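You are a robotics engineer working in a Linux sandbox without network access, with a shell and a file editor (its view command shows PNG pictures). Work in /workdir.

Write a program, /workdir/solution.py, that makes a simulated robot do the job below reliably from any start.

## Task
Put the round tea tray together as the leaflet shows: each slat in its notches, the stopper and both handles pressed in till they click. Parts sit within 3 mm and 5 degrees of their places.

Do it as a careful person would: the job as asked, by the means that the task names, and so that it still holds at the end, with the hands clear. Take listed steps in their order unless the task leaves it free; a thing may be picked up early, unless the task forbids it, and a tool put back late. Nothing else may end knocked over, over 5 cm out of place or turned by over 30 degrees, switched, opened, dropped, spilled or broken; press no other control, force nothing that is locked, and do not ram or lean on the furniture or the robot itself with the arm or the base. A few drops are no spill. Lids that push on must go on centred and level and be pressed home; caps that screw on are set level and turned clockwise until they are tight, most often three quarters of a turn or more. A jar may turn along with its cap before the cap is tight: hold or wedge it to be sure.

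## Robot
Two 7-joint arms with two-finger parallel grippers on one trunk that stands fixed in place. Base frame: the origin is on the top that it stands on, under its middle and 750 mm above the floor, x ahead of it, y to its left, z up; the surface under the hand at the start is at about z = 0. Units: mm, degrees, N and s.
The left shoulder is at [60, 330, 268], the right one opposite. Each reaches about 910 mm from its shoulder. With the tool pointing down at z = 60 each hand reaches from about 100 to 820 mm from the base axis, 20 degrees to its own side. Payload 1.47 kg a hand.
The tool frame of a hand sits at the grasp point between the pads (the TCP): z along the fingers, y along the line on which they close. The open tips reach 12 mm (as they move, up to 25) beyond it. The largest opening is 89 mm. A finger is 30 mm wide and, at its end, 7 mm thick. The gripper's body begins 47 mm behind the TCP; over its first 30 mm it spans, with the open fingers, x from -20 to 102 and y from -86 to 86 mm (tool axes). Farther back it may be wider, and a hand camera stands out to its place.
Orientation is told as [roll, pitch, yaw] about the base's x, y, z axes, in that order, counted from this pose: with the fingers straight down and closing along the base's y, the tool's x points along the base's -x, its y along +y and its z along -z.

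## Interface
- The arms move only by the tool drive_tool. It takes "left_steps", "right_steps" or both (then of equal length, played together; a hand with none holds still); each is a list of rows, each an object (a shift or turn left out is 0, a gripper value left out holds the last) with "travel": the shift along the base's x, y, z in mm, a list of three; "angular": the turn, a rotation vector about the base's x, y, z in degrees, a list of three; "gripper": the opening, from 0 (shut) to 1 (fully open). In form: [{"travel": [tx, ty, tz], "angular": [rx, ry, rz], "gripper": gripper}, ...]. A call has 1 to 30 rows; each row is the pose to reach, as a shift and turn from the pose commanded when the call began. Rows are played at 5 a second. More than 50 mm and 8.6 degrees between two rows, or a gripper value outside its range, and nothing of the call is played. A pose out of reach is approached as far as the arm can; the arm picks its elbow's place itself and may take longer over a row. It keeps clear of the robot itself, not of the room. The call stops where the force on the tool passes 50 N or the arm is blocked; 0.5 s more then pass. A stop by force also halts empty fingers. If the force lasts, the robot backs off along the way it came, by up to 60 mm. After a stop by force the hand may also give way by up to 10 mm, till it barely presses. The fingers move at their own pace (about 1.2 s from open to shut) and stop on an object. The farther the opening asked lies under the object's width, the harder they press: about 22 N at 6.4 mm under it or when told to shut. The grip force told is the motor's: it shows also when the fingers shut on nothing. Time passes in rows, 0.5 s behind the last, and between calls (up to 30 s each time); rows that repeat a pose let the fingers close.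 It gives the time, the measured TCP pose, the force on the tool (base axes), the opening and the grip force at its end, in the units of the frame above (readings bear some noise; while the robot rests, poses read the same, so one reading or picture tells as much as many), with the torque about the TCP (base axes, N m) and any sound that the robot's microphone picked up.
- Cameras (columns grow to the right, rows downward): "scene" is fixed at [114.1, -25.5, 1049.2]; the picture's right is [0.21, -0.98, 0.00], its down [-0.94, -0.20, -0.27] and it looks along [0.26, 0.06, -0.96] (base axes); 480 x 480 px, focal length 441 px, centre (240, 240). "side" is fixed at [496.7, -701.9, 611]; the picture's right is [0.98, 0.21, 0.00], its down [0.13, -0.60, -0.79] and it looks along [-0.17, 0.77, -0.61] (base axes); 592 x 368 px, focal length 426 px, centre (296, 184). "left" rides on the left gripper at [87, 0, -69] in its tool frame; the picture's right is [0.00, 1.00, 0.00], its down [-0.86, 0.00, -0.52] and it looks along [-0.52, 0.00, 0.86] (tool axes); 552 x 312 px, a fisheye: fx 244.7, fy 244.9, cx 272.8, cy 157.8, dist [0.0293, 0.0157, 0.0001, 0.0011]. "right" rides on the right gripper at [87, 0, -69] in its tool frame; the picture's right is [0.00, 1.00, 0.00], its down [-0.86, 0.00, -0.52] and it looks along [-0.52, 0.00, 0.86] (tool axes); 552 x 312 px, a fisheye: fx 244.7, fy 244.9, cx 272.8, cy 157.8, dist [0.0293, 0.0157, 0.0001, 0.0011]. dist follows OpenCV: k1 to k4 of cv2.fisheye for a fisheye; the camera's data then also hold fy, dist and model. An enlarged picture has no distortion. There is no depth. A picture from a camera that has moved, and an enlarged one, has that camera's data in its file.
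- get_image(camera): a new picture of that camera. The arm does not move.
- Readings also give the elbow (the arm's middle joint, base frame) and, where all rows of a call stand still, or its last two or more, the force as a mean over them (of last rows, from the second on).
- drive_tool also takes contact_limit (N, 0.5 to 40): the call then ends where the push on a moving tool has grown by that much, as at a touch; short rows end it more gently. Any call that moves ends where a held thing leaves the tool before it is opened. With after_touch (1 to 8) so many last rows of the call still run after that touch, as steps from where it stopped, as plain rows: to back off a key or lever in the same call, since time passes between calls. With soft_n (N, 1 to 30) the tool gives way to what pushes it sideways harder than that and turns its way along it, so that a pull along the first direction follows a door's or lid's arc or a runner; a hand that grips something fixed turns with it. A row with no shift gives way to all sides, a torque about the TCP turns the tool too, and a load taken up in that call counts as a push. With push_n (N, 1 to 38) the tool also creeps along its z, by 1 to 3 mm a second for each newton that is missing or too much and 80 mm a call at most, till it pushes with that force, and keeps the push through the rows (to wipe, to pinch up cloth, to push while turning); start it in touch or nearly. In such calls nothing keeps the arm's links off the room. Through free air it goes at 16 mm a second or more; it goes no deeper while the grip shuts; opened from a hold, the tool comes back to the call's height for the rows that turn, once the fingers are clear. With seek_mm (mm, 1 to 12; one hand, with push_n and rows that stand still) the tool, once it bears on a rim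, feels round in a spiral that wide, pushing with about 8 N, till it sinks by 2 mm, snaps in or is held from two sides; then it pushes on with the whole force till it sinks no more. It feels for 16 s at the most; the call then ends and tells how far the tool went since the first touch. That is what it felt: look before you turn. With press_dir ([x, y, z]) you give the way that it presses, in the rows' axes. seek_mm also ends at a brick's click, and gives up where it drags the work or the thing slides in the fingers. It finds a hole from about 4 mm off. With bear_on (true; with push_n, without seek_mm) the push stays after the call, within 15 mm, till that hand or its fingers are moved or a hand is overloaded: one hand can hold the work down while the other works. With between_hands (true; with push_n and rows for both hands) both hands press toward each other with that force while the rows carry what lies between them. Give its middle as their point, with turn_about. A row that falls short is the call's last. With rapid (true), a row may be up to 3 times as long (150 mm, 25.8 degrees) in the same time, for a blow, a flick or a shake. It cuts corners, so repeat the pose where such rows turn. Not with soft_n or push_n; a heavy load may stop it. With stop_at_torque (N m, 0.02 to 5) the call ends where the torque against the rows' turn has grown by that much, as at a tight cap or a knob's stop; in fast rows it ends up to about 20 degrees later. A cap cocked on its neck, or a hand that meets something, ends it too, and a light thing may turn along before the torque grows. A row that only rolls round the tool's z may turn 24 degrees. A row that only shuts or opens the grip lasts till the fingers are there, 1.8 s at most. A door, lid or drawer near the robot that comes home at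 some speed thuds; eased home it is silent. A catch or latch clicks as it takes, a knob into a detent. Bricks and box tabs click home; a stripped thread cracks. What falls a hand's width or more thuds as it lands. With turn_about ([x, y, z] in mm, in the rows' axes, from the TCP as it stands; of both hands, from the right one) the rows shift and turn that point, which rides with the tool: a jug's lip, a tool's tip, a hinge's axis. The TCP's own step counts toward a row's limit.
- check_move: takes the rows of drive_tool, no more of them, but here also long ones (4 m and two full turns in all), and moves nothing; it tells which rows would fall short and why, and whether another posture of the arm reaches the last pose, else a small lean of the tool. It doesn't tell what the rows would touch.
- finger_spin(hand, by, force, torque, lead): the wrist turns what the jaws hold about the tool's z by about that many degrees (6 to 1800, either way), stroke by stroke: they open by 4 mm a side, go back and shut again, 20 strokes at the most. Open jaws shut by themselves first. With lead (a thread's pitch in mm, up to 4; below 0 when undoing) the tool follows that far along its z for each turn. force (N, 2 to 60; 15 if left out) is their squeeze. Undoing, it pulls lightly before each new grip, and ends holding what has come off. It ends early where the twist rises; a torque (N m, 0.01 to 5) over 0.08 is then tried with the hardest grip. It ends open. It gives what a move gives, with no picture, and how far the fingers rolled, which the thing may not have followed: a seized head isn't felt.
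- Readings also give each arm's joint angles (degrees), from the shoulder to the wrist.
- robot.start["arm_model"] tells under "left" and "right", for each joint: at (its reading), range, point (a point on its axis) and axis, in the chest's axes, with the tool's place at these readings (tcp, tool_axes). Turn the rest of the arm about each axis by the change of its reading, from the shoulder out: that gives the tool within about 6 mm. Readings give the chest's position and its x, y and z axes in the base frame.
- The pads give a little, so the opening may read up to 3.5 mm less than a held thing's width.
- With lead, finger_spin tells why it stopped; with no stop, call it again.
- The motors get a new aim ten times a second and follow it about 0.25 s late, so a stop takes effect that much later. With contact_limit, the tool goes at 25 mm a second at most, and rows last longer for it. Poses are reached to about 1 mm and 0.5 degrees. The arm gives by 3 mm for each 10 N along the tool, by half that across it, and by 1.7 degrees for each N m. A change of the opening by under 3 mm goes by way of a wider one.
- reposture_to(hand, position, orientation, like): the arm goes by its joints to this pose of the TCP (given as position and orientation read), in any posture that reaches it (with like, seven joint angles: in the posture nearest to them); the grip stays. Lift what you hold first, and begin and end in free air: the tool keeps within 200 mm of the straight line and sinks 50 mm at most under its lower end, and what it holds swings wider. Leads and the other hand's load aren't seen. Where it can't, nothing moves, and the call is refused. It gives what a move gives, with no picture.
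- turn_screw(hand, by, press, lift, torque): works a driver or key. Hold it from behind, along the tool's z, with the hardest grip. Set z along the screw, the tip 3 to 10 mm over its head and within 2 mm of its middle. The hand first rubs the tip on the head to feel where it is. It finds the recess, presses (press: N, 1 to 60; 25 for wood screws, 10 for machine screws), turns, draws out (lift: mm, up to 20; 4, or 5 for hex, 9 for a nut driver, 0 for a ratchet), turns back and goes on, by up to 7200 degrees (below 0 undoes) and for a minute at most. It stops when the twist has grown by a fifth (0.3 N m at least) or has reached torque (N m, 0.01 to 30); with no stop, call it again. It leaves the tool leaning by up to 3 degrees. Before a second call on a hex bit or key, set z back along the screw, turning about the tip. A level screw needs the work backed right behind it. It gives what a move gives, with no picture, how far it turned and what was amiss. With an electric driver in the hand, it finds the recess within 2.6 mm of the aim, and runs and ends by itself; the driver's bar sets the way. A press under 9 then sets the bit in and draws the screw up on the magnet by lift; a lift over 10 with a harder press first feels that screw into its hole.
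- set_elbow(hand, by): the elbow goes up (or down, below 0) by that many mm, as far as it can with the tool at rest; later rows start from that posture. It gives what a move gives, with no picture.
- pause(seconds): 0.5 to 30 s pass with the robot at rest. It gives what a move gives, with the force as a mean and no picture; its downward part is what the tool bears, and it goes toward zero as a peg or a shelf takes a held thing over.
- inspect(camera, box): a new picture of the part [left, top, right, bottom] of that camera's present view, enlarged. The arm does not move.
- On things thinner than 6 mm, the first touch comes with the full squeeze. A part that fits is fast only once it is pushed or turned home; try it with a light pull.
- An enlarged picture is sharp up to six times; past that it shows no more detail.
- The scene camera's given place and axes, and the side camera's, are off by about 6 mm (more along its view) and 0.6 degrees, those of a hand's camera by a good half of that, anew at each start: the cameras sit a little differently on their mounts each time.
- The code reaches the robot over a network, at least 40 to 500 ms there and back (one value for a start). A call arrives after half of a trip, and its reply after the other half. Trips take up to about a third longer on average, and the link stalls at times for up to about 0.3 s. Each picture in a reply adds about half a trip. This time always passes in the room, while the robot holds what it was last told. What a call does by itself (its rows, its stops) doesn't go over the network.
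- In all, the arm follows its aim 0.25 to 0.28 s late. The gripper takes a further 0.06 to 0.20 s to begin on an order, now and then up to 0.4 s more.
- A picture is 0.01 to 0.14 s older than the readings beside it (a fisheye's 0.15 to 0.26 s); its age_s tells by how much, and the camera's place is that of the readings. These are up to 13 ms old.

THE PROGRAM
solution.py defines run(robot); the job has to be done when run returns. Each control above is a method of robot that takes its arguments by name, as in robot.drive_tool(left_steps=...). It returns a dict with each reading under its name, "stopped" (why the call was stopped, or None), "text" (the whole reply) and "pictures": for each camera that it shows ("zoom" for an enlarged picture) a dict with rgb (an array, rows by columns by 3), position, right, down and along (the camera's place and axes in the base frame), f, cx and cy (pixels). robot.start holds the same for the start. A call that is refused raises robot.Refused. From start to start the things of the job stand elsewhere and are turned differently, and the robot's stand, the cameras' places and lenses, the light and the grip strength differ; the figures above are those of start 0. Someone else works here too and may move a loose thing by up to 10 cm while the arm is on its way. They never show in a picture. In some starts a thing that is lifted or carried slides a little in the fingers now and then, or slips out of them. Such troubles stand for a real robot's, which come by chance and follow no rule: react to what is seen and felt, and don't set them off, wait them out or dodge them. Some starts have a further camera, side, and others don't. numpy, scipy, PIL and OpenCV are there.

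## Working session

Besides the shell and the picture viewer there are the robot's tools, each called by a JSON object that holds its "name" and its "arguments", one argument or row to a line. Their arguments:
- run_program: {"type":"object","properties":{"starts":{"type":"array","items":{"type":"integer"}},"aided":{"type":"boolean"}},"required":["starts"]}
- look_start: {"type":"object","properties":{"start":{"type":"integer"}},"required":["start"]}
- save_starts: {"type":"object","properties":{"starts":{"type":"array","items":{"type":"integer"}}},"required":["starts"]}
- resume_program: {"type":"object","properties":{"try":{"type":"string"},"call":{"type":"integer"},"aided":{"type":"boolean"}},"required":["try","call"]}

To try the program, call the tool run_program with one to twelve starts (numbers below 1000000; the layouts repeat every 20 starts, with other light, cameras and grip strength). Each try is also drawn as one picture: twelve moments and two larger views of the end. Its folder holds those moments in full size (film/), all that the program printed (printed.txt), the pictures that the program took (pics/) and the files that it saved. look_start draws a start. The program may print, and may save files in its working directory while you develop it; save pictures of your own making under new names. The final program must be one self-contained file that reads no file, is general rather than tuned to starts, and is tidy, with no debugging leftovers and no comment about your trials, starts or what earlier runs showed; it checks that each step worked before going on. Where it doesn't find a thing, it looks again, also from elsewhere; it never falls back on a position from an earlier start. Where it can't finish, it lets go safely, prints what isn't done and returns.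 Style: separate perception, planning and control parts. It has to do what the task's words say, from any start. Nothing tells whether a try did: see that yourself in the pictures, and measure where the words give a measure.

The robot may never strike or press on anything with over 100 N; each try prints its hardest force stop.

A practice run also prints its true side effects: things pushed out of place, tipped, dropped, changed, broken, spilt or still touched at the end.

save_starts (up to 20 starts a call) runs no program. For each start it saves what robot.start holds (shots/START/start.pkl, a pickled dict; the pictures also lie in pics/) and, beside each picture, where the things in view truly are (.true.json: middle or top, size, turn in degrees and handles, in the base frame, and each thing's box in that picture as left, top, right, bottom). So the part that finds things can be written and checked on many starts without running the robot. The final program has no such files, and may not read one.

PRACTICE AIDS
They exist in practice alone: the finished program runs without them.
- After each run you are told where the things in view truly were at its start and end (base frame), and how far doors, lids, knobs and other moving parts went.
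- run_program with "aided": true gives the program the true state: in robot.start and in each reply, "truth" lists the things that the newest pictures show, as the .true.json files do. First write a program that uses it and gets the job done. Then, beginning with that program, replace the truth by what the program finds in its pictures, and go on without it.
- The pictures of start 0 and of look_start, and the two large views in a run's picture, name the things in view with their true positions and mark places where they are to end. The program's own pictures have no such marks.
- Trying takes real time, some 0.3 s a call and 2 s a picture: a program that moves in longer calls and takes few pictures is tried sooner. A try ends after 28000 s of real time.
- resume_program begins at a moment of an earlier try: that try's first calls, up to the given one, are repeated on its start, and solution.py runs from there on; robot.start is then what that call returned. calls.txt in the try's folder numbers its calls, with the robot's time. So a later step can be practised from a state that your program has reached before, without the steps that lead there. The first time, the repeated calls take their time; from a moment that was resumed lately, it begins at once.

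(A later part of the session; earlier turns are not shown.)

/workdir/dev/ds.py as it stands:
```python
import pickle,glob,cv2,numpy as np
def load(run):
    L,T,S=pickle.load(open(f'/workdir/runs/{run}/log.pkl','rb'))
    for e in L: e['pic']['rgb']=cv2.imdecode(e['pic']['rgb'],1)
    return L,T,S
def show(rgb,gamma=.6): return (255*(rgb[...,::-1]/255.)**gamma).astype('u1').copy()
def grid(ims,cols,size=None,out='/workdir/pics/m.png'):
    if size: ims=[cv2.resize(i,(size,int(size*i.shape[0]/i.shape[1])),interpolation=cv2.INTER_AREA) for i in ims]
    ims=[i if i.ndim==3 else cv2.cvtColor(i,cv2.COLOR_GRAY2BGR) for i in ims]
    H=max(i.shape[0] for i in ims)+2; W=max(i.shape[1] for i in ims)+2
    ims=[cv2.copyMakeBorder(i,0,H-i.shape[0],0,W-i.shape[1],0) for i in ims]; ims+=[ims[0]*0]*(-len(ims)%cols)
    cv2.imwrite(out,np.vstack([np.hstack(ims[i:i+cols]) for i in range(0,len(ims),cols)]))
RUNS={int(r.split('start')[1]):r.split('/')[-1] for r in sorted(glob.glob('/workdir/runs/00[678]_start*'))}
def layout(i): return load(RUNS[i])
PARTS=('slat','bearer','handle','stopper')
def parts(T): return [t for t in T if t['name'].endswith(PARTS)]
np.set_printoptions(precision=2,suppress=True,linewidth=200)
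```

```bash
cd /workdir; cat src/45_bench.py src/50_control.py
```

```text
LOW_THINGS = 56.0       # the parts, the tub and their holders all stay under this height
SPARE_OPENING, LEAST_SPARE = 9.0, 3.7
BASE_SIZES = (86, 32), (74, 190)        # radius and height of the foot and the column of an arm


class Bench:
    """What is known of the table: the tub, the parts and what stands around them."""

    def __init__(self, arms, postures):
        self.arms = arms
        spans = [np.abs(arm.balls(q)[0][:, 1]) + arm.radii for arm, q in zip(arms, postures)]
        self.side = max(np.max(spans), 470)
        self.stands = [column((30, 0), 60, 900)] + [column(arm.shoulder[:2], *size) for arm in arms for size in BASE_SIZES]
        self.fixed = Terrain((-700, self.side)).at_least(280, 200).at_least(400, 550)
        self.tall, self.margin = np.empty((0, 3)), 0
        self.tub, self.loose, self.fitted = None, [], {}
        self.clutter, self.mishaps = None, []

    def take_in(self, tall, margin):
        """Replaces the cautious guess at the surroundings by the tall points that were seen."""
        known = [arm.shoulder for arm in self.arms] + [self.tub[:3, 3]]
        self.tall = solid_points(tall[cKDTree(np.array(known)[:, :2]).query(tall[:, :2])[0] > 122])
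        self.margin = margin
        self.bound()

    def bound(self):
        """Fences the table in at a wall that was seen, or else not far beyond the parts."""
        spread = np.vstack([fit.cloud for fit in self.loose]).max(0) if self.loose else np.array([520, 560])
        tall = self.tall[self.tall[:, 2] > LOW_THINGS]
        wall = tall[(tall[:, 1] > 460) & (tall[:, 0] < 520), 1]
        side = max(np.median(wall) - 12 if len(wall) else spread[1] + 55, self.side)
        spires = tall[(tall[:, 2] > 175) & (tall[:, 0] < 560) & (tall[:, 1] < 460)] + 15 * Z
        self.fixed = Terrain((-700, side)).plus([tall], self.margin).filled(71).plus([spires], 25).plus(self.stands, 2)
        self.fixed = self.fixed.at_least(400, max(spread[0] + 110, 660))

    def may_hold_parts(self, points):
        """Whether points lie on the open table, near enough to the tub and off the fitted parts."""
        taken = self.fixed.plus([fit.cloud + 99 * Z for fit in self.fitted_parts()], 3)
        near = np.linalg.norm(points[..., :2] - self.tub[:2, 3], axis=-1) < 560
        return near & (taken.clearance(points * (1, 1, 0) + (LOW_THINGS + 8) * Z) > 0)

    def fitted_parts(self):
        return [Fit(self.tub @ T, place.shape) for place, T in self.fitted.items()]

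    def covers(self, without=None):
        """Boxes round the long parts but one, for telling what they hide."""
        parts = [Fit(self.tub @ T, place.shape) for place, T in self.fitted.items() if place is not without]
        return [fit.box() for fit in parts + self.loose if fit is not without and fit.shape.long]

    def terrain(self, without=None):
        """Everything on the table but one part."""
        if self.tub is None:
            return self.fixed
        tray = [apply(self.tub, tub_skin())] + [fit.cloud for fit in self.fitted_parts()]
        return self.fixed.plus(tray, 0).plus([fit.cloud for fit in self.loose if fit is not without], 2)

    def airspace(self):
        return self.terrain().at_least(LOW_THINGS)

    def goal(self, place):
        """The pose for a part. The bearers have play along their slots, and the slats follow their notches."""
        if place.shape.kind != "slat":
            return self.tub @ place.T
        sides = np.array([BEARER_Y, -BEARER_Y])
        slats = [T[0, 3] - other.T[0, 3] + (sides - T[1, 3]) * T[0, 0] / T[1, 0]
                 for other, T in self.fitted.items() if other.shape.kind == "slat"]
        left, right = np.mean(slats, 0) if slats else [T[0, 3] for other, T in self.fitted.items() if other.shape is BEARER]
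        skew = np.clip(np.degrees((right - left) / (2 * BEARER_Y)), -3, 3)
        return self.tub @ shifted(place.T, (left + right) / 2 * X) @ spin(skew * Z)

    def rank(self, fit):
        """Lower for the loose part that is better taken first; one that lies on the tray must go first."""
        on_tray = np.linalg.norm(fit.T[:2, 3] - self.tub[:2, 3]) < TUB_RADIUS + 15
        return self.wariness(fit.T) - fit.support - 10 * on_tray

    def wariness(self, T):
        """A cost for tool poses near which something went wrong."""
        return 3.0 * sum(distance < 12 and angle < 20 for distance, angle in (gap(T, other) for other in self.mishaps))


def viewpoint(target, distance, yaw, pitch):
    """The tool pose from which the hand camera looks at a target."""
    R = tool_rotation(yaw, pitch)
    return pose(target - R @ (distance * CAMERA_MOUNT[:3, :3] @ unit((0, -0.07, 1)) + CAMERA_MOUNT[:3, 3]), R)


CLOSE_VIEWS = sorted(itertools.product(range(-140, 141, 20), (0, 20, 40, 55, -15, -30), (1, 1.25, 1.5, 1.9)),
                     key=lambda view: (view[0] / 70) ** 2 + ((view[1] - 10) / 35) ** 2 + 6 * view[2])
ROUND_VIEWS = [(-110, 5, 1), (-55, 50, 1), (0, 0, 1), (55, 50, 1), (110, 5, 1), (55, -10, 1), (-55, -10, 1), (0, 35, 1)]


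def awkwardness(arm, T):
    """From 0 to 1, how far the wrist has to roll from the middle of its range."""
    return angle_between(T[:3, 0] * (1, 1, 0), (T[:3, 3] - arm.shoulder) * (1, 1, 0)) / 180


def backed(T, distance):
    """A tool pose drawn back along the fingers."""
    return T @ pose(-distance * Z)


def hands_clear(taker, held_width, taken_width, margin=2.4):
    """Whether a second tool, at pose taker in the first one's frame, can come and take over without touching."""
    moments = [(held_width, taken_width + SPARE_OPENING, backed(taker, d)) for d in (0, 15, 40)]
    moments += [(held_width + SPARE_OPENING, taken_width, shifted(taker, d * Z)) for d in (0, 15, 40)]
    return all(gripper_boxes(first).distance(apply(T, gripper_skin(round(second)))).min() > margin
               for first, second, T in moments)


@dataclass
class Reach:
    """A tool pose, the pose in free air from which the tool goes there straight, and the posture at that."""
    T: np.ndarray
    hover: np.ndarray
    q: np.ndarray
    grip: Grip = None
    opening: float = None


class Planner:
    """Chooses grips, and the poses for picking, passing and fitting a part."""

    def __init__(self, bench, without=None):
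        self.bench, self.ground, self.air = bench, bench.terrain(without), bench.airspace()
        self.fits_in = lru_cache(None)(lambda arm, place, grip: bool(self.fitting(arm, place, inv(grip.T), grip.width)))

    def aims(self, place, held, width):
        """The tool poses that put a part, held at pose held, in its place and leave room for the fingers."""
        close = Space(None, self.ground, width + 2)
        poses = (self.bench.goal(place) @ S @ inv(held) for S in place.shape.symmetries)
        return [T for T in poses if T[2, 2] < -0.68 and close.hand_room(T) > -1.5]

    def fitting(self, arm, place, held, width):
        """How an arm fits a part that it holds, or None."""
        space = Space(arm, self.air, width, apply(held, place.shape.outline))
        for T in sorted(self.aims(place, held, width), key=lambda T: awkwardness(arm, T) + self.bench.wariness(T)):
            hover = shifted(T, max(LOW_THINGS + 8 - apply(T, space.skin)[:, 2].min(), 20) * Z)
            q = space.posture(hover, 4, then=[T])
            if q is not None:
                return Reach(T, hover, q)
        return None

    def passings(self, giver, taker, place, held, width):
        """Yields the reaches of two arms for passing a part into a grip in which it can be fitted."""
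        load = apply(held, place.shape.outline)
        space = Space(giver, self.air, width, load)
        usable = (grip for grip in place.shape.grips if grip.fits and hands_clear(held @ grip.T, width, grip.width)
                  and self.fits_in(taker, place, grip))
        for grip in itertools.islice(usable, 6):
            for T in self._meetings(giver, taker, held, held @ grip.T):
                q = space.posture(T, 15, then=[backed(T, 75)])
                if q is None:
                    continue
                theirs, other = T @ held @ grip.T, giver.obstacle(q, load)
                near = Space(taker, self.air, grip.width + SPARE_OPENING, other=other, hands_meet=True)
                far = Space(taker, self.air, grip.width + SPARE_OPENING, other=other)
                taken = near.posture(backed(theirs, 85), 10, then=[theirs])
                if taken is not None and near.hand_room(theirs) > 15 and far.clearances(taken).min() > 0:
                    yield Reach(T, T, q), Reach(theirs, backed(theirs, 85), taken, grip, grip.width + SPARE_OPENING)
                    break

    def _meetings(self, giver, taker, held, theirs):
        """Poses for the giving tool in which both tools come from their own sides, the lower ones first."""
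        across = unit(Z - theirs[:3, 2])
        down = unit(Z + theirs[:3, 2] + 0.01 * X) if theirs[2, 2] > -0.95 else X
        own = frame_from(x=across, y=down)
        toward = unit(taker.shoulder - giver.shoulder)
        options = []
        for x, z, tip, swing in itertools.product((290, 240), (130, 170, 220), (0, 30, -30, 60, -60, 90, 180), (0, 20, -20)):
            R = rot(swing * Z) @ rot(-tip * Y) @ frame_from(x=toward, y=-Z) @ own.T
            T = pose(np.array([x, self.bench.tub[1, 3] / 2, z]) - R @ held[:3, 3], R)
            options.append((z / 60 + abs(tip) / 40 + abs(swing) / 25 - x / 100 + self.bench.wariness(T), T))
        return [T for _, T in sorted(options, key=lambda option: option[0])[:40]]

    def pickings(self, arm, fit, serves, patience):
        """Yields the reaches for picking up a part in a grip that serves; gives up after some that do not."""
        ground = self.ground.plus([column(fit.T[:2, 3], 60, max(fit.cloud[:, 2].min() - 1.5, 0))], 2)
        useless = []
        for T, grip, opening in self._holds(arm, fit):
            if grip in useless or len(useless) > patience:
                continue
            space, close = Space(arm, self.air, opening), Space(arm, ground, opening)
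            hover = backed(T, max((LOW_THINGS + 8 - apply(T, space.skin)[:, 2].min()) / -T[2, 2], 45))
            clear = all(close.hand_room(blend(T, hover, share)) > -1 for share in (0, 0.2, 0.5))
            q = space.posture(hover, 4, then=[T, *self.lifting(T, fit)]) if clear else None
            if q is not None and serves(grip):
                yield Reach(T, hover, q, grip, opening)
            elif q is not None:
                useless.append(grip)

    def _holds(self, arm, fit):
        """Tool poses from above, with their grips and openings, the best first; some are tilted across the part."""
        options = []
        for grip, roll in itertools.product(fit.shape.grips, (0,) if fit.shape is STOPPER else (0, 10, -10, 18, -18)):
            pads = pose((tip_reach(grip.width) - 2) * Z)
            T = fit.T @ grip.T @ pads @ spin(roll * X) @ inv(pads)
            if T[2, 2] < -0.69:
                slant = (angle_between(T[:3, 2], -Z) / 25) ** 2 + abs(roll) / 2.5
                cost = grip.cost + slant + awkwardness(arm, T) + self.bench.wariness(T)
                taken = Grip(inv(fit.T) @ T, grip.width, grip.cost, grip.fits) if grip.width > 40 else grip
                options += [(cost + extra, T, taken, grip.width + spare)
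                            for extra, spare in ((0, SPARE_OPENING), (4, LEAST_SPARE + 1))]
        return [option[1:] for option in sorted(options, key=lambda option: option[0])]

    def picking(self, arms, fit, place):
        """An arm and its reach for a part: in a grip in which it is fitted, or else passed to the
        other arm, or else in any grip, to lay it where it is easier to take."""
        def direct(arm, grip):
            return grip.fits and self.fits_in(arm, place, grip)

        def passed(arm, grip):
            return any(self.passings(arm, arms[arm is arms[0]], place, inv(grip.T), grip.width))

        for (serves, patience), arm in itertools.product(((direct, 30), (passed, 10), (lambda *_: True, 0)), arms):
            for reach in self.pickings(arm, fit, partial(serves, arm), patience):
                return arm, reach
        raise Setback("no grip reaches it")

    def lifting(self, T, fit):
        """The tool poses that lift a part, first drawing it out from under the tub's ear if it lies there."""
        cloud, poses = apply(inv(self.bench.tub), fit.cloud), []
        under = cloud[(np.abs(cloud[:, 0]) < 35) & (np.abs(cloud[:, 1]) > 93) & (np.abs(cloud[:, 1]) < 118)]
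        if len(under) and under[:, 2].max() < TUB_HEIGHT - 9:
            outward = np.sign(under[0, 1]) * (119 - np.abs(under[:, 1]).min()) * self.bench.tub[:3, 1]
            poses = [shifted(T, 4 * Z), shifted(T, 4 * Z + outward)]
        last = poses[-1] if poses else T
        return poses + [shifted(last, max(LOW_THINGS + 8 - fit.cloud[:, 2].min(), 25) * Z)]

    def pressings(self, arm, fit):
        """Yields the reaches for pressing on a part's top with the shut finger tips."""
        top = apply(fit.T, (fit.shape.size[2] / 2) * Z)
        poses = [pose(top + tip_reach(0) * Z, tool_rotation(heading(fit.T[:, 0]) + turn)) for turn in (90, -90, 0, 180)]
        for T in sorted(poses, key=lambda T: awkwardness(arm, T) + self.bench.wariness(T)):
            hover = shifted(T, max(LOW_THINGS + 8 - top[2], 20) * Z)
            q = Space(arm, self.air, 0).posture(hover, 4, then=[shifted(T, -8 * Z)])
            if q is not None:
                yield Reach(T, hover, q)

    def restings(self, arm, shape, held, width):
        """Yields the reaches for laying a held part down level on bare table, well away from the arms' bases."""
        axis = held[:3, 0] if abs(held[1, 2]) > 0.7 else held[:3, 2]
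        lean, load = (heading(axis[[2, 0]]) + 45) % 90 - 45, apply(held, shape.outline)
        close, space = Space(arm, self.ground, width + SPARE_OPENING + 6, load), Space(arm, self.air, width, load)
        options = []
        for x, y, yaw in itertools.product(range(-175, 176, 25), range(-300, 301, 30), range(0, 360, 90)):
            R, spot = tool_rotation(yaw) @ rot(-lean * Y), self.bench.tub[:2, 3] + (x, y)
            T = pose(np.r_[spot - (R @ held[:3, 3])[:2], -(load @ R[2]).min()], R)
            if min(np.linalg.norm(spot - other.shoulder[:2]) for other in self.bench.arms) > 235:
                options.append((100 * self.bench.clutter(apply(T, load)) + awkwardness(arm, T) / 2, T))
        for _, T in sorted(options, key=lambda option: option[0]):
            hover = shifted(T, (LOW_THINGS + 8) * Z)
            q = space.posture(hover, 4, then=[T]) if close.hand_room(T) > -3 else None
            if q is not None:
                yield Reach(T, hover, q)
# ======================================================================
# Control: the two hands
# ======================================================================

class Link:
    """The robot, with its newest readings and a count of the clicks that it has heard."""

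    def __init__(self, robot):
        self.robot = robot
        self.readings, self.clicks = robot.start, 0

    def call(self, name, **arguments):
        try:
            reply = getattr(self.robot, name)(**arguments)
        except self.robot.Refused as refusal:
            raise Blocked(f"{name} was refused: {refusal}") from None
        if "left_position" in reply:
            self.readings = reply
        self.clicks += sum(str(reply.get("heard")).count(sound) for sound in ("snap", "click"))
        return reply


@dataclass
class Held:
    shape: Shape
    T: np.ndarray       # the part in the tool's frame
    width: float
    setbacks: int = 0


class Hand:
    """One arm with its gripper and its camera.

    Each move ends a little off its aim, anew each time. So moves are reckoned from the aim,
    which the rows of drive_tool count from, and not from the measured pose."""

    GIVE = np.array([0.15, 0.15, 0.3])      # mm for each N, along the tool's axes

    def __init__(self, link, side):
        self.link, self.side = link, side
        self.arm = Arm(side, link.robot.start)
        self.lens = link.robot.start["pictures"][side]
        self.camera_error, self.held = np.zeros(6), None
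        self.aim = self.T

    def _read(self, name):
        return np.array(self.link.readings[f"{self.side}_{name}"], float)

    @property
    def T(self):
        turn = Rotation.from_euler("xyz", self._read("orientation"), degrees=True)
        return pose(self._read("position"), turn.as_matrix() @ TOOL_DOWN)

    @property
    def q(self):
        return self._read("joint angles")

    @property
    def force(self):
        return self._read("wrist_force")

    @property
    def opening(self):
        return float(self._read("opening"))

    @property
    def load(self):
        return self.held and apply(self.held.T, self.held.shape.outline)

    @property
    def part(self):
        return Fit(self.T @ self.held.T, self.held.shape)

    @property
    def boxes(self):
        return gripper_boxes(self.opening).at(self.T)

    def grips(self, width):
        """Whether the fingers stand as they do on a thing of that width."""
        return width - 4.0 < self.opening < width + 2.5

    def _arrive(self, aim):
        """Notes the aim after a move and tells that it was reached, unless the readings speak against it."""
        unloaded = self.T @ pose(-self.GIVE * (self.force @ self.T[:3, :3]))
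        distance, angle = gap(aim, unloaded)
        self.aim = aim if distance < 3 and angle < 2 else unloaded
        return distance < 4 and angle < 3

    def _drive(self, rows, **options):
        return self.link.call("drive_tool", **{f"{self.side}_steps": rows}, **options)

    def line(self, T, pace=30.0, rest=1, **options):
        """Moves the tool straight to T, at most pace mm in a row; tells whether it was stopped short."""
        shift, turn = T[:3, 3] - self.aim[:3, 3], rotvec(T[:3, :3] @ self.aim[:3, :3].T)
        count = min(int(max(np.linalg.norm(shift) / pace, np.linalg.norm(turn) / 7)) + 1, 30 - rest)
        shares = np.minimum(np.arange(1, count + rest + 1) / count, 1)
        stopped = self._drive([{"travel": (s * shift).tolist(), "angular": (s * turn).tolist()} for s in shares],
                              **options)["stopped"]
        share = (self.T[:3, 3] - self.aim[:3, 3]) @ shift / max(shift @ shift, 1e-6) if stopped else 1
        arrived = self._arrive(blend(self.aim, T, np.clip(share, 0, 1)))
        return bool(stopped) or not arrived

    def feel(self, T, pace, limit):
        """Moves straight to T but stops where the force has grown by limit; tells whether it did."""
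        return self.line(T, pace, contact_limit=limit)

    def open_to(self, opening):
        self._drive([{"gripper": float(np.clip(opening / FULL_OPENING, 0, 1))}] * 2)

    def hop(self, q):
        """Goes by the joints to posture q; tells whether it got there."""
        T = self.arm.tool(q)[0]
        reply = self.link.call("reposture_to", hand=self.side, position=T[:3, 3].tolist(),
                               orientation=roll_pitch_yaw(T[:3, :3] @ TOOL_DOWN), like=q.tolist())
        self._arrive(T)
        return not reply["stopped"] and np.abs(self.q - q).max() < 25

    def travel(self, space, q):
        """Goes to posture q along a clear route."""
        route = space.route(self.q, q)
        if route is None:
            raise Blocked(f"no clear way for the {self.side} hand")
        for stop in route:
            arrived = self.hop(stop)
            self.check_hold()
            if not arrived:
                raise Setback(f"the {self.side} hand was held up")

    def check_hold(self):
        if self.held and not self.grips(self.held.width):
            part, self.held = self.part, None
            raise Dropped(part)

    def close_on(self, shape, grip, T):
        """Shuts the fingers on a part that lies as a grip at tool pose T expects it."""
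        self.open_to(0)
        if not self.grips(grip.width):
            raise Setback("the fingers did not close on it as they should")
        self.held = Held(shape, shifted(inv(grip.T), apply(inv(self.T), T[:3, 3]) * (1, 0, 1)), grip.width)

    def gauge_slat(self):
        """Tells whether a slat is held across its width or its height. The pictures give the first odds,
        and the fingers close anew till their readings, which are noisy, have settled the matter."""
        held, (_, narrow, wide) = self.held, np.rint(self.held.shape.size)
        odds = 3 if held.width == wide else -3
        for _ in range(6):
            odds += 14 * (self.opening - (narrow + wide) / 2)
            if abs(odds) > 6:
                break
            self.open_to(self.opening + LEAST_SPARE)
            self.open_to(0)
        width = wide if odds > 0 else narrow
        held.T, held.width = held.T @ spin(90 * (width != held.width) * X), width

    def let_go(self, spare):
        """Opens the fingers by spare mm and draws them back off the part."""
        self.open_to(self.opening + spare)
        self.held = None
        self.feel(backed(self.aim, 25), 6, 6)

    def pixels(self, points):
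        """Where points show in the hand camera's fisheye picture."""
        seen = apply(inv(nudged(self.T @ CAMERA_MOUNT, self.camera_error)), points)
        off = np.maximum(np.hypot(seen[:, 0], seen[:, 1]), 1e-9)
        angle = np.arctan2(off, seen[:, 2])
        bent = angle * (1 + sum(k * angle ** (2 * n + 2) for n, k in enumerate(self.lens["dist"])))
        return (self.lens["cx"], self.lens["cy"]) + seen[:, :2] * (bent / off)[:, None] * self.lens["f"]

    def look(self, points=None, shields=()):
        """An enlarged picture that takes in the points, or else the middle of the view."""
        rows, columns = self.lens["rgb"].shape[:2]
        low, high = np.array([(columns - rows) / 2, 0]), np.array([(columns + rows) / 2, rows])
        if points is not None:
            pixels = self.pixels(points)
            low = np.clip(pixels.min(0), (low[0] - 50, 0), (high[0], rows - 50))
            high = np.clip(pixels.max(0), low + 50, (high[0] + 50, rows))
        picture = self.link.call("inspect", camera=self.side, box=[int(v) for v in (*low, *high)])["pictures"]["zoom"]
        told = pose(picture["position"], frame_from(x=picture["right"], z=picture["along"]))
        return View(picture, blend(told, self.T @ CAMERA_MOUNT, 0.5), self, [self.boxes, *shields])
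```

```bash
cd /workdir; cat src/60_job.py; cat dev/hooks.py
```

```text
# ======================================================================
# The job
# ======================================================================

ATTEMPTS = 5
# Survey stations on one side: the camera's x and y, and the x on the table at which it looks.
STATIONS = ((430, 130, 400), (470, 330, 500), (400, 330, 290))
STATION_SHIFTS = ((0, 0), (-50, -40), (30, 30))
# Waiting places of a tool, from its shoulder: ahead, outward and up.
WAITING = ((250, 0, 70), (270, 90, 130), (150, 220, 90), (300, 30, 260), (60, 280, 120))
SEATED = 2.8                    # mm above its place from which on a part has entered its seat
PRESS_FORCES = (18, 26, 34)
TOLERANCE = (2.5, 4.2)          # mm and degrees


def surroundings(fit, margin=18):
    """Points round a part, for framing it in a picture."""
    return fit.box(margin).corners()[0]


class Team:
    """Both hands at the bench: getting about, and looking."""

    def __init__(self, robot):
        self.link = Link(robot)
        self.hands = [Hand(self.link, "right"), Hand(self.link, "left")]
        self.bench = Bench([hand.arm for hand in self.hands], [hand.q for hand in self.hands])

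    def partner(self, hand):
        return self.hands[hand is self.hands[0]]

    def nearest(self, point):
        """Both hands, the one whose shoulder is nearer first."""
        return sorted(self.hands, key=lambda hand: np.linalg.norm(hand.arm.shoulder - point))

    def space(self, hand, alone=False):
        other = self.partner(hand)
        return Space(hand.arm, self.bench.airspace(), hand.opening, hand.load,
                     None if alone else other.arm.obstacle(other.q, other.load))

    def step_aside(self, hand, coming=None):
        """Sends a hand to a waiting place that is clear of the other arm, also in a posture that this is to take."""
        space, other = self.space(hand), self.partner(hand)
        future = other.arm.obstacle(other.q if coming is None else coming, other.load)
        for room, (ahead, outward, up) in itertools.product((40, 15), WAITING):
            T = pose(hand.arm.shoulder + (ahead, np.sign(hand.arm.shoulder[1]) * outward, up), tool_rotation(180))
            there = gap(T, hand.T)[0] < 10
            q = hand.q if there else space.posture(T, 5)
            if q is not None and hand.arm.room(q, future) > room:
                return None if there else hand.travel(space, q)
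        raise Blocked(f"the {hand.side} hand finds no place to wait")

    def go(self, hand, q, alone=True):
        """Takes a hand to a posture, if alone then once the other is out of its way; tells whether it got there."""
        try:
            if alone:
                self.step_aside(self.partner(hand), q)
            hand.travel(self.space(hand), q)
        except Blocked:
            return False
        return True

    def views(self, hand, points, distance, count, taken=(), options=CLOSE_VIEWS, apart=25, alone=True):
        """The pictures taken so far of some points, and more from other directions till there are count."""
        space, views, target = self.space(hand, alone), list(taken), points.mean(0)
        shields = [] if alone else [self.partner(hand).boxes]
        for yaw, pitch, farther in options:
            if len(views) >= count:
                break
            T = viewpoint(target, distance * farther, heading(target - hand.arm.shoulder) + 180 + yaw, pitch)
            eye = (T @ CAMERA_MOUNT)[:3, 3]
            if any(angle_between(eye - target, view.T[:3, 3] - target) < apart for view in views) \
                    or self.bench.fixed.clearance(np.linspace(target, eye, 20)[5:]).min() < 0 \
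                    or any(shield.hides(points, eye).mean() > 0.3 for shield in shields):
                continue
            q = space.posture(T, 10, near=hand.q)
            if q is not None and self.go(hand, q, alone):
                views.append(hand.look(points, shields))
        return views

    def survey(self, shift, stereo=False):
        """Pictures of the whole table; with stereo, three at each station from which heights can be told."""
        stations = []
        for hand, (x, y, ahead) in itertools.product(self.hands, STATIONS):
            outward = np.sign(hand.arm.shoulder[1]) * Y
            R = tool_rotation(180, 31.2 + np.degrees(np.arctan2(ahead - x, 450)))
            T = pose(np.array([x + shift[0], 0, 450]) + (y + shift[1]) * outward - R @ CAMERA_MOUNT[:3, 3], R)
            steps = [shifted(T, -40 * X), shifted(T, 40 * outward)] if stereo else []
            q = self.space(hand, alone=True).posture(T, 5, then=steps)
            if q is not None and self.go(hand, q):
                stations.append([hand.look()])
                for step in steps:
                    hand.line(step, 45)
                    stations[-1].append(hand.look())
        return stations

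    def prepare(self):
        """Finds the tub and what stands around it, calibrates both cameras on the tub, and spots the parts."""
        for hand in self.hands:
            q = hand.arm.raised(hand.q, 335)
            if q is not None:
                hand.hop(q)
        for shift in STATION_SHIFTS:
            stations = self.survey(shift, stereo=True)
            self.bench.tub = spot_tub([views[0] for views in stations]) if len(stations) > 3 else None
            if self.bench.tub is not None:
                break
        else:
            raise Setback("the tub was not found")
        self.bench.take_in(np.vstack([tall_points(views) for views in stations]), margin=14)
        for hand in self.hands:
            self.calibrate(hand)
        self.bench.take_in(np.vstack([tall_points(views) for views in stations]), margin=4)
        overview = [views[0] for views in stations]
        self.bench.clutter = clutter_map(overview)
        self.bench.loose = spot_parts(overview, [place.shape for place in leaflet()], self.bench.may_hold_parts)
        self.bench.bound()

    def tub_outline(self):
        return apply(self.bench.tub, ring(125, 25, 16))

    def calibrate(self, hand):
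        for distance in (270, 310, 250):
            views = self.views(hand, self.tub_outline(), distance, 5, options=ROUND_VIEWS, apart=15)
            fit = measure_tub(self.bench.tub, views, rough=True, calibrate=True)
            if len(views) >= 3 and fit.support > 0.55:
                hand.camera_error, self.bench.tub = fit.mount, fit.T
                return
            self.spot_tub_again()
        raise Setback(f"the {hand.side} camera could not be calibrated")

    def spot_tub_again(self):
        for shift in STATION_SHIFTS:
            T = spot_tub([views[0] for views in self.survey(shift)])
            if T is not None:
                self.bench.tub = min((T @ S for S in HALF_TURN), key=lambda T: gap(T, self.bench.tub)[1])
                return
        raise Setback("the tub was not found")

    def find_tub(self, hand, count=2, taken=(), covers=()):
        """Measures the tub anew, seeking it over the whole table if it has gone; returns the pictures."""
        for _ in range(3):
            views = self.views(hand, self.tub_outline(), 250, count, taken, apart=35)
            fit = measure_tub(self.bench.tub, views, self.bench.covers() + list(covers), rough=True)
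            if fit.support > 0.5:
                self.bench.tub = fit.T
                return views
            self.spot_tub_again()
            taken = ()
        raise Setback("the tub could not be measured")

    def find_part(self, shape, missing):
        """A closely measured part of a shape, with its pictures; missing lists all shapes not yet fitted."""
        bench, shifts = self.bench, itertools.cycle(STATION_SHIFTS)
        for _ in range(8):
            alike = [fit for fit in bench.loose if not fit.measured and {fit.shape, shape} == {BEARER, SLATS[1]}]
            known = [fit for fit in bench.loose if fit.shape is shape] or alike
            if not known:
                bench.loose = spot_parts([views[0] for views in self.survey(next(shifts))], missing, bench.may_hold_parts)
                continue
            rough, views = min(known, key=bench.rank), []
            for hand in self.nearest(rough.T[:3, 3]):
                views = self.views(hand, surroundings(rough, 22), 166 + 0.4 * rough.shape.size[0], 2, views)
            fit = measure_part(rough, views, bench.covers(rough))
            bench.loose = [other for other in bench.loose if other is not rough] + [fit] * (fit is not None)
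            if fit is None:
                bench.loose = [other for other in bench.loose if other.shape is not shape]
            elif fit.shape is shape:
                return fit, views
        raise Setback("it was not found")


class Fitter(Team):
    """Picks up the parts, passes them between the hands, and fits them."""

    def holder(self):
        return next((hand for hand in self.hands if hand.held), None)

    def pick(self, fit, views, place):
        """Picks up a measured part, and returns the hand that holds it."""
        planner, hands = Planner(self.bench, without=fit), {hand.arm: hand for hand in self.nearest(fit.T[:3, 3])}
        for _ in range(5):
            arm, reach = planner.picking(list(hands), fit, place)
            hands[arm].open_to(reach.opening)
            if self.go(hands[arm], reach.q):
                self.grasp(hands[arm], reach, fit, views, planner)
                return hands[arm]
            self.bench.mishaps.append(reach.T)
        raise Setback("no hand gets to it")

    def grasp(self, hand, reach, fit, views, planner):
        """From above a part: makes sure that it is still there, grips it and lifts it."""
        view, covers = hand.look(surroundings(fit)), self.bench.covers(fit)
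        check = fit_part(fit.shape, fit.T, [view], (7, 4, 2.5, 2, 2), rise=0.5, covers=covers)
        if check.support < 0.35 or np.linalg.norm(check.T[:2, 3] - fit.T[:2, 3]) > 3.5:
            raise Setback("it has moved")
        part = fit_part(fit.shape, fit.T, views + [view], (3, 2, 1.5, 1.5), rise=4, covers=covers).T
        T = shifted(reach.T, part[:3, 3] - fit.T[:3, 3])
        self.bench.mishaps.append(reach.T)
        if hand.feel(backed(T, 14), 10, 5) or hand.feel(T, 1.5, 3):
            if (T[:3, 3] - hand.T[:3, 3]) @ T[:3, 2] > min(3.5, fit.shape.size.min() / 3):
                raise Setback("the fingers met something on the way down")
            hand.line(backed(hand.aim, 1.2 + tip_reach(reach.grip.width) - tip_reach(reach.opening)))
        hand.close_on(fit.shape, reach.grip, T)
        if fit.shape.kind == "slat":
            hand.gauge_slat()
        self.bench.loose.remove(fit)
        for lifted in planner.lifting(hand.aim, fit):
            caught = hand.feel(lifted, 8, 8)
            hand.check_hold()
            if caught:
                raise Setback("it caught on something")
        self.bench.mishaps.pop()

    def examine(self, hand, views):
        """Measures how a part sits in a hand; if it seems to have slid, the other hand's camera looks too."""
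        hand.check_hold()
        held, tool = hand.held, hand.T
        expected = tool @ held.T
        fit = measure_held(held.shape, expected, tool, held.width, views)
        if len(views) == 1:
            firm = check_held(held.shape, expected, tool, views[0])
            if firm.support > max(0.45, fit.support - 0.1) and gap(firm.T, expected)[0] < 1.8:
                held.T = inv(tool) @ blend(expected, firm.T, 0.6)
                return
            views = self.views(self.partner(hand), surroundings(hand.part, 14), 210, 3, views, apart=35, alone=False)
            fit = measure_held(held.shape, expected, tool, held.width, views)
        if fit.support < 0.4 or len(views) < 2:
            raise Misheld("it was not made out in the fingers")
        held.T = inv(tool) @ fit.T

    def pass_over(self, giver, place):
        """Passes a part to the other hand, and returns that."""
        taker, held = self.partner(giver), giver.held
        passings = Planner(self.bench).passings(giver.arm, taker.arm, place, held.T, held.width)
        for giving, taking in itertools.islice(passings, 4):
            taker.open_to(taking.opening)
            if self.go(giver, giving.q) and self.go(taker, taking.q, alone=False):
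                break
        else:
            raise Misheld("it cannot be fitted from this grip")
        around, grip = surroundings(giver.part), taking.grip
        self.examine(giver, [giver.look(around, [taker.boxes]), taker.look(around, [giver.boxes])])
        T = min((giver.part.T @ S @ grip.T for S in held.shape.symmetries), key=lambda T: gap(T, taking.T)[1])
        if gap(T, taking.T)[1] > 20 or not hands_clear(inv(giver.T) @ T, held.width, grip.width, 1.0):
            raise Setback("it sits otherwise in the fingers than planned")
        self.bench.mishaps.append(giving.T)
        if taker.line(backed(T, 50), 15) or taker.feel(backed(T, 14), 10, 4) or taker.feel(T, 2, 3):
            raise Setback("the taking hand met something")
        giver.check_hold()
        taker.close_on(held.shape, grip, T)
        giver.let_go(SPARE_OPENING)
        giver.line(backed(giver.aim, 50), 20)
        taker.check_hold()
        self.bench.mishaps.pop()
        return taker

    def line_up(self, hand, place):
        """Brings a part over its place and measures both there; returns the hand and its tool pose for fitting."""
        for _ in range(6):
            reach = Planner(self.bench).fitting(hand.arm, place, hand.held.T, hand.held.width)
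            if reach is None:
                hand = self.pass_over(hand, place)
                continue
            if not self.go(hand, reach.q):
                self.bench.mishaps.append(reach.T)
                continue
            view = hand.look()
            self.examine(hand, [view])
            tub = measure_tub(self.bench.tub, [view], self.bench.covers() + [hand.part.box()])
            if tub.support < 0.4 or gap(tub.T, self.bench.tub)[0] > 2.5:
                self.find_tub(hand)
                continue
            self.bench.tub = blend(self.bench.tub, tub.T, 0.6)
            aims = Planner(self.bench).aims(place, hand.held.T, hand.held.width)
            T = min(aims, key=lambda T: gap(T, reach.T)[1], default=None)
            if T is not None and gap(T, reach.T)[1] < 25:
                return hand, T
        raise Misheld("it could not be lined up with its place")

    def seat(self, hand, place, T):
        """Lowers a held part into its seat. Where it catches, it is tried again to the side to which the edge pushes."""
        def height():
            hand.check_hold()
            return hand.T[2, 3] - T[2, 3]

        hand.line(shifted(T, height() * Z), 15)
        if hand.feel(shifted(T, (place.depth + 4) * Z), 6, 4):
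            hand.check_hold()
            raise Setback("it met something above its place")
        aside = np.zeros(3)
        for guess in (X, -X, Y, -Y, 0 * X):
            hand.feel(shifted(T, aside - 4 * Z), 1.0, 6)
            if height() > SEATED:
                hand.line(shifted(hand.aim, -2.5 * Z), 1.0, rest=3)
            if height() <= SEATED:
                return
            push = hand.force * (1, 1, 0)
            aside = aside + 1.2 * unit(push) if np.linalg.norm(push) > 1.3 else 1.8 * self.bench.tub[:3, :3] @ guess
            hand.line(shifted(hand.aim, (place.depth + 5 - height()) * Z), 4)
            hand.line(shifted(T, aside + (place.depth + 2.5) * Z))
        raise Setback("it did not go in")

    def press(self, hand, clicks):
        """Presses straight down, and harder each time till the count of clicks has passed the given one."""
        for force in PRESS_FORCES:
            hand.feel(shifted(hand.aim, -(3 + 0.4 * force) * Z), 1.0, force)
            if self.link.clicks > clicks:
                return True
        return False

    def insert(self, hand, place, T):
        """Seats a part, presses it home if it is to click, and lets go; tells whether it is as fast as it should be."""
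        clicks = self.link.clicks
        self.seat(hand, place, T)
        fast = not place.clicks or self.press(hand, clicks)
        if hand.force[2] > 2.5:
            hand.line(shifted(hand.aim, (hand.T[2, 3] - hand.aim[2, 3]) * Z))
        hand.let_go(LEAST_SPARE if place.shape.kind == "slat" else SPARE_OPENING)
        hand.line(shifted(hand.aim, 35 * Z), 20)
        return fast

    def press_home(self, fit):
        """Presses on a part that stands in its seat with shut finger tips; tells whether it clicked."""
        for hand in self.nearest(fit.T[:3, 3]):
            hand.open_to(0)
            for reach in Planner(self.bench).pressings(hand.arm, fit):
                if self.go(hand, reach.q):
                    clicks = self.link.clicks
                    hand.feel(shifted(reach.T, -3 * Z), 2, 4)
                    clicked = self.press(hand, clicks)
                    hand.line(reach.hover, 15)
                    return clicked
        return False

    def judge(self, place, views):
        """A part's pose near its place, and whether it sits there."""
        goal = self.bench.tub @ place.T
        fit = measure_fitted(place.shape, goal, views, self.bench.covers(place))
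        distance, angle = place.shape.error(shifted(fit.T, 0.3 * (goal - fit.T)[2, 3] * Z), goal)
        return fit, fit.support > 0.4 and distance < TOLERANCE[0] and (angle < TOLERANCE[1] or place.shape is STOPPER)

    def confirm(self, hand, place, fast):
        """Looks at a part that was let go in its place, and books it as fitted or as loose again."""
        own = Fit(self.bench.goal(place), place.shape)
        views = self.find_tub(hand, 2, [hand.look()], [own.box()])
        fit, sits = self.judge(place, views)
        if not sits:
            fit, sits = self.judge(place, self.find_tub(hand, 4, views, [own.box()]))
        distance, angle = place.shape.error(fit.T, own.T)
        if not fast and fit.support > 0.4 and distance < 8 and angle < 15:
            fast = self.press_home(fit) or sits
        if place.clicks and fast:
            self.bench.fitted[place] = place.T
        elif sits and fast:
            self.bench.fitted[place] = inv(self.bench.tub) @ fit.T
        else:
            self.bench.loose.append(fit)
            raise Setback("it does not sit in its place")

    def put_down(self, hand):
        """Lays the held part on the table."""
        held = hand.held
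        for reach in itertools.islice(Planner(self.bench).restings(hand.arm, held.shape, held.T, held.width), 6):
            if self.go(hand, reach.q):
                hand.feel(shifted(reach.T, 25 * Z), 5, 3) or hand.feel(shifted(reach.T, -8 * Z), 1.5, 3)
                self.bench.loose.append(hand.part)
                hand.let_go(SPARE_OPENING)
                hand.line(shifted(hand.aim, 50 * Z), 20)
                return

    def withdraw(self):
        """Draws both hands back into free air."""
        for hand in sorted(self.hands, key=lambda hand: hand.held is not None):
            space = self.space(hand)
            if space.clearances(hand.q).min() < 0:
                if not hand.held:
                    hand.open_to(hand.opening + LEAST_SPARE)
                    hand.feel(backed(hand.aim, 60), 8, 8)
                hand.feel(shifted(hand.aim, max(5 - space.hand_room(hand.aim), 1) * Z), 8, 8)

    def recover(self, setback):
        """Gets ready for a new attempt; a part that is held badly, or will not go in, is laid down."""
        try:
            if isinstance(setback, Dropped):
                self.bench.loose = [fit for fit in self.bench.loose if fit.shape is not setback.part.shape]
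            self.withdraw()
            hand = self.holder()
            if hand:
                hand.check_hold()
                hand.held.setbacks += 1
                if isinstance(setback, Misheld) or hand.held.setbacks > 2:
                    self.put_down(hand)
        except Dropped as dropped:
            self.recover(dropped)
        except Setback:
            self.withdraw()

    def fill(self, place, missing):
        """Fits one part; tells whether that worked."""
        for _ in range(ATTEMPTS):
            try:
                hand = self.holder() or self.pick(*self.find_part(place.shape, missing), place)
                hand, T = self.line_up(hand, place)
                self.confirm(hand, place, self.insert(hand, place, T))
                return True
            except Setback as setback:
                print(f"{place.shape.name}: {setback}")
                self.recover(setback)
        return False

    def review(self):
        """Looks over the finished tray, and books the slats that no longer sit in their places as loose."""
        views = self.find_tub(self.hands[0], 3)
        for place in [place for place in self.bench.fitted if place.shape.kind == "slat"]:
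            fit, sits = self.judge(place, views)
            if not sits:
                del self.bench.fitted[place]
                self.bench.loose.append(fit)

    def assemble(self, places):
        for _ in range(3):
            missing = [place for place in places if place not in self.bench.fitted]
            if not missing:
                return
            for index, place in enumerate(missing):
                if not self.fill(place, [place.shape for place in missing[index:]]):
                    return
            self.review()

    def finish(self):
        """Lays down what is still held, and takes both hands away from the table."""
        self.recover(Misheld())
        for hand in self.hands:
            with suppress(Setback):
                self.step_aside(hand)


def run(robot):
    fitter, places = Fitter(robot), leaflet()
    try:
        fitter.prepare()
        fitter.assemble(places)
    except Setback as setback:
        print(f"Stopped: {setback}")
    finally:
        fitter.finish()
    missing = [place.shape.name for place in places if place not in fitter.bench.fitted]
    print(f"Not fitted: {', '.join(missing)}" if missing else "The tray is put together.")
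import time, pickle, traceback, os
_T0=time.time(); _LOG=open('log.txt','w'); _N=[0]; _VIEWS=[]; _CALLS=[0]
np.set_printoptions(precision=2,suppress=True,linewidth=200)
def log(*a): print(*a,file=_LOG,flush=True)
def _pose(T): return f"{T[:3,3].round(1)} yaw {heading(T[:,0]):.1f} pitch {np.degrees(np.arcsin(T[2,0])):.1f} roll {np.degrees(np.arctan2(T[2,1],T[2,2])):.1f}"
_call=Link.call
def _logged(self,name,**k):
    try: r=_call(self,name,**k)
    except Setback as e: log('   REFUSED',name,e,k.get('hand'),np.round(k.get('position',0)),np.round(k.get('like',0)),self.readings['left_joint angles'],self.readings['right_joint angles']); raise
    _CALLS[0]+=1
    s=k.get('hand') or k.get('camera') or ('left' if 'left_steps' in k else 'right'); R=self.readings
    opts={a:b for a,b in k.items() if a not in('left_steps','right_steps','hand','position','orientation','like','camera','press_dir')}
    rows=k.get(s+'_steps'); extra={a:b for a,b in r.items() if not a.startswith(('left','right','chest','stopped in')) and 'times; it' not in a and a not in('pictures','text','truth','clock','stopped')}
    log(f"  #{_CALLS[0]} t={R['clock']:.0f} {name[:5]} {s[0]}",(len(rows),np.round(rows[-1].get('travel',()),1),rows[0].get('gripper','')) if rows else '',opts or '',*(('->',R[s+'_position'],'F',R[s+'_wrist_force'],'o',R[s+'_opening'],'g',R[s+'_gripper_force']) if name!='inspect' else ()),(r.get('stopped') or '').replace('the force on the tool changed by as much as was asked','TOUCH').split('; the commanded')[0].replace('stopped in ','').replace(f'({s} hand)',''),extra or '')
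    if r.get('stopped') and 'as much as was asked' not in r['stopped']: log('      TEXT',' | '.join(l for l in r['text'].split('\n') if not l.startswith(('left_','right_','chest','clock')))[:500])
    return r
Link.call=_logged
_vinit=View.__init__
def _vi(self,picture,T,hand,shields):
    _vinit(self,picture,T,hand,shields); self.rgb=picture['rgb']; self.n=_CALLS[0]
    self.raw=dict(f=picture['f'],cx=picture['cx'],cy=picture['cy'],rgb=cv2.imencode('.png',picture['rgb'])[1])
    os.makedirs('v',exist_ok=True)
    pickle.dump((self.raw,T,hand.side,hand.camera_error,[(s.limits,s.T) for s in shields],hand.T,hand.held and (hand.held.shape.name,hand.held.T,hand.held.width)),open(f'v/{self.n}.pkl','wb'))
View.__init__=_vi
def _fitlog(name):
    f=globals()[name]
    def g(*a,**k):
        t=time.process_time(); r=f(*a,**k)
        views=[v for x in list(a)+list(k.values()) if isinstance(x,list) for v in x if isinstance(v,View)]
        for x in (r if isinstance(r,list) else [r]):
            log(f' {name}',[v.n for v in views],*((x.shape.name if x.shape else '',_pose(x.T),'s %.2f l %.0f'%(x.support,x.length)) if isinstance(x,Fit) else (x if x is None else _pose(x),)),'%.1fs'%(time.process_time()-t))
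            if isinstance(x,Fit) and name!='spot_parts': pickle.dump((name,[v.n for v in views],x.shape and x.shape.name,x.T),_FITS); _FITS.flush()
        return r
    globals()[name]=g
_FITS=open('fits.pkl','wb')
for _n in('measure_tub','measure_part','measure_held','check_held','measure_fitted','spot_parts','spot_tub'): _fitlog(_n)
_fit_part=fit_part
def fit_part(*a,**k):
    r=_fit_part(*a,**k)
    caller=traceback.extract_stack(limit=2)[0].name
    if caller not in('<genexpr>','best_fit','check_held','<listcomp>'):
        log(' fit in',caller,[v.n for v in a[2]],r.shape.name,_pose(r.T),'s %.2f l %.0f'%(r.support,r.length),'from',_pose(a[1])); pickle.dump((caller,[v.n for v in a[2]],r.shape.name,r.T),_FITS); _FITS.flush()
    return r
def _wrap(cls,name):
    f=getattr(cls,name)
    def g(self,*a,**k):
        d=[x.side if isinstance(x,Hand) else x.shape.name+str(x.T[:3,3].round(1)) if isinstance(x,(Place,Fit)) else f'T {_pose(x.T)} grip {x.grip and (x.grip.width,x.grip.cost,x.grip.T[:3,3].round(1))}' if isinstance(x,Reach) else _pose(x) if isinstance(x,np.ndarray) and x.shape==(4,4) else '' for x in a]
        log(f'== {name}',*d,f'[real {time.time()-_T0:.0f} cpu {time.process_time():.0f}]')
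        if name=='fill': pickle.dump(dict(bench={a:b for a,b in vars(self.bench).items() if a in('tall','margin','tub','side')},loose=[(x.shape.name,x.T,x.support) for x in self.bench.loose],fitted=[T for T in self.bench.fitted.values()],cam=[h.camera_error for h in self.hands]),open(f'state_{_CALLS[0]}.pkl','wb'))
        try: r=f(self,*a,**k)
        except Setback as e: log('   SETBACK',name,type(e).__name__,e); raise
        if name=='examine': log('   held',_pose(a[0].held.T),a[0].held.width)
        return r
    setattr(cls,name,g)
for _n in('prepare','calibrate','find_tub','find_part','pick','grasp','examine','pass_over','line_up','insert','confirm','recover','fill','press_home','put_down','review','survey','finish'):
    if hasattr(Fitter,_n): _wrap(Fitter,_n)
_run=run
def run(robot):
    try: _run(robot)
    except Exception: log(traceback.format_exc()); print(traceback.format_exc()[-600:])
    print('calls',_CALLS[0],'real %.0f cpu %.0f'%(time.time()-_T0,time.process_time()))
```

```bash
cd /workdir; ls; ls runs | tail -30; ls shots | head -50; ls dev; cat dev/env.py; cat dev/t_plan.py
```

```text
__pycache__
b.sh
build.sh
build_x.sh
dev
f.sh
lg.sh
mont.py
old
pics
runs
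shots
solution.py
src
start0
truths.py
007_start8
008_start12
008_start13
008_start14
008_start15
008_start16
008_start17
008_start18
008_start19
009_start10
009_start3
010_start10
011_start103
011_start105
011_start110
011_start112
012_start110
013_start10
014_start200
014_start201
014_start202
014_start203
014_start205
014_start206
014_start207
014_start210
014_start212
014_start214
014_start215
014_start217
0
1
10
11
12
13
14
15
16
17
18
19
2
3
4
5
6
7
8
9
a1.py
ba0.py
cal0.pkl
cal_0.pkl
cal_1.pkl
cal_10.pkl
cal_11.pkl
cal_12.pkl
cal_13.pkl
cal_14.pkl
cal_15.pkl
cal_16.pkl
cal_17.pkl
cal_18.pkl
cal_19.pkl
cal_2.pkl
cal_3.pkl
cal_4.pkl
cal_5.pkl
cal_6.pkl
cal_7.pkl
cal_8.pkl
cal_9.pkl
ds.py
ed.py
env.py
gather.py
hooks.py
kin0.py
meas.py
ortho0.py
scene_0.pkl
scene_1.pkl
scene_10.pkl
scene_11.pkl
scene_12.pkl
scene_13.pkl
scene_14.pkl
scene_15.pkl
scene_16.pkl
scene_17.pkl
scene_18.pkl
scene_19.pkl
scene_2.pkl
scene_3.pkl
scene_4.pkl
scene_5.pkl
scene_6.pkl
scene_7.pkl
scene_8.pkl
scene_9.pkl
t_bare.py
t_cal.py
t_col.py
t_det.py
t_det0.py
t_det1.py
t_fit.py
t_geo.py
t_near.py
t_noise.py
t_one.py
t_plan.py
t_rest.py
t_tall.py
t_tub.py
t_why.py
vw.py
x_noise.py
x_reach.py
xlib.py
import sys,time; sys.path.insert(0,'/workdir/dev')
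from ds import *
for f in ['00_head','10_geometry','20_shapes','30_perception','40_planning','45_bench']: exec(compile(open(f'/workdir/src/{f}.py').read(),f,'exec'))
cv2.setNumThreads(1)
class FakeHand:
    def __init__(s,side): s.side=side; s.camera_error=np.zeros(6)
def toolT(r,s): return pose(r[s+'_position'],Rotation.from_euler('xyz',r[s+'_orientation'],degrees=True).as_matrix()@TOOL_DOWN)
def mkview(e,H,mode='mix',S=None):
    p=e['pic']; s=e['side']; C=pose(p['position'],frame_from(x=p['right'],z=p['along'])); Tt=toolT(e['read'],s)
    if mode=='tcp': C=Tt@CAMERA_MOUNT
    if mode=='mix': C=blend(C,Tt@CAMERA_MOUNT,.5)
    if mode=='fk': C=Arm(s,S).tool(np.array(e['read'][s+'_joint angles']))[0]@CAMERA_MOUNT
    v=View(p,C,H[s],[gripper_boxes(e['read'][s+'_opening']).at(Tt)]); v.rgb=p['rgb']; v.e=e; return v
def shift_of(T):
    return np.array([t for t in T if t['name']=='electric kettle'][0]['centre'][:2])-(511,-140)
def hands(): return {s:FakeHand(s) for s in('left','right')}
import os
def calibrated(i,cache=True):
    L,T,S=layout(i); H=hands(); fn=f'/workdir/dev/cal_{i}.pkl'
    if cache and os.path.exists(fn): e,tub=pickle.load(open(fn,'rb'))
    else:
        T0=spot_tub([mkview(e,H) for e in L if e['tag']=='survey' and e['k']==0]); e={}
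        for s in H:
            f=measure_tub(T0,[mkview(e,H) for e in L if e['tag']=='tub' and e['side']==s],rough=True,calibrate=True); e[s]=f.mount; tub=f.T
            print(i,s,round(f.support,2),f.T[:2,3]-shift_of(T)-(302,0),end=' ')
        print(); pickle.dump((e,tub),open(fn,'wb'))
    for s in H: H[s].camera_error=e[s]
    return L,T,S,H,tub
def shape_of(name):
    return {'red drain stopper':STOPPER,'notched bearer':BEARER,'brass handle':HANDLE}.get(name) or [s for s in SLATS if s.name==name][0]
def overlay(v,fits,size=None,crop=True):
    im=show(v.rgb); U=[]
    for f,c in zip(fits,[(0,0,255),(255,255,0),(0,255,0)]*9):
        px=silhouette(f.T,v,v.T,f.shape)[1]; U.append(px)
        for u in px: cv2.circle(im,tuple(int(round(x*8)) for x in u),5,c,-1,cv2.LINE_AA,3)
    return im
def describe(f):
    T=f.T; return f"{T[:3,3].round(1)} yaw {heading(T[:,0]):.1f} tilt {angle_between(T[:3,2],Z):.1f} s {f.support:.2f} l {f.length:.0f}"
from env import *
WANT=[p.shape for p in leaflet()]
def scene(i):
    fn=f'/workdir/dev/scene_{i}.pkl'
    L,T,S,H,tub=calibrated(i)
    arms=[Arm(s,S) for s in('right','left')]; b=Bench(arms,[np.array(S[s+'_joint angles']) for s in('right','left')]); b.tub=tub
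    if not os.path.exists(f'/tmp/tallc_{i}.pkl'):
        V=[mkview(e,H) for e in L if e['tag']=='survey']; pickle.dump([tall_points(V[k:k+3]) for k in range(0,len(V),3)],open(f'/tmp/tallc_{i}.pkl','wb'))
    b.take_in(np.vstack(pickle.load(open(f'/tmp/tallc_{i}.pkl','rb'))),4)
    if os.path.exists(fn): F=[Fit(t,shape_of(n),1) for n,t in pickle.load(open(fn,'rb'))]
    else:
        V=[mkview(e,H) for e in L if e['tag']=='survey' and e['k']==0]
        b.loose=R=spot_parts(V,WANT,b.may_hold_parts); F=[]; print('found',len(R))
        for r in R:
            t=min(parts(T),key=lambda t:np.linalg.norm(r.T[:3,3]-t['centre']))
            V=[mkview(e,H) for e in L if e['tag']=='part' and e['truth']['centre']==t['centre']][:2]
            f=measure_part(r,V,b.covers(r))
            tilt=f and angle_between(f.T[:3,2],Z); tt=t['tilt']
            if f and f.shape.kind=='slat': tilt=min(tilt,180-tilt); tt=min(tt,180-tt)
            if f is None or f.shape is not shape_of(t['name']) or np.abs(f.T[:3,3]-t['centre']).max()>2 or abs(tilt-tt)>8: print('   ODD',t['name'],t['centre'],t['tilt'],len(V),f and (f.shape.name,describe(f)))
            F.append((t['name'],(f or r).T))
        pickle.dump(F,open(fn,'wb')); F=[Fit(t,shape_of(n),1) for n,t in F]
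    b.loose=F; b.bound(); return b,arms
if __name__=='__main__':
  for i in map(int,sys.argv[1:]):
    b,arms=scene(i); out=[]; T0=time.time()
    for place in leaflet():
        f=next((f for f in b.loose if f.shape is place.shape),None)
        if f is None: out.append('MISSING'); continue
        t0=time.time(); P=Planner(b,f)
        order=sorted(arms,key=lambda a:np.linalg.norm(a.shoulder-f.T[:3,3])); r=None
        try: a,r=P.picking(order,f,place); o=order[a is order[0]]
        except Setback: pass
        if r is None: out.append(f'NONE({f.shape.name} {f.T[:3,3].round()})')
        else:
            s=('' if a is order[0] else 'far')+'%.1f'%r.grip.cost
            if not P.fitting(a,place,inv(r.grip.T),r.grip.width):
                g,t=next(P.passings(a,o,place,inv(r.grip.T),r.grip.width),(0,0)); s+=f'>{t.grip.cost:.1f}@{g.T[2,3]:.0f}' if g else 'MOVE'
            out.append(s+(f'[{time.time()-t0:.0f}s]' if time.time()-t0>4 else ''))
        b.loose.remove(f); b.fitted[place]=place.T
    print(i,'fence',round(b.fixed.fence[1]),*out,'%.0fs'%(time.time()-T0),flush=True)
```

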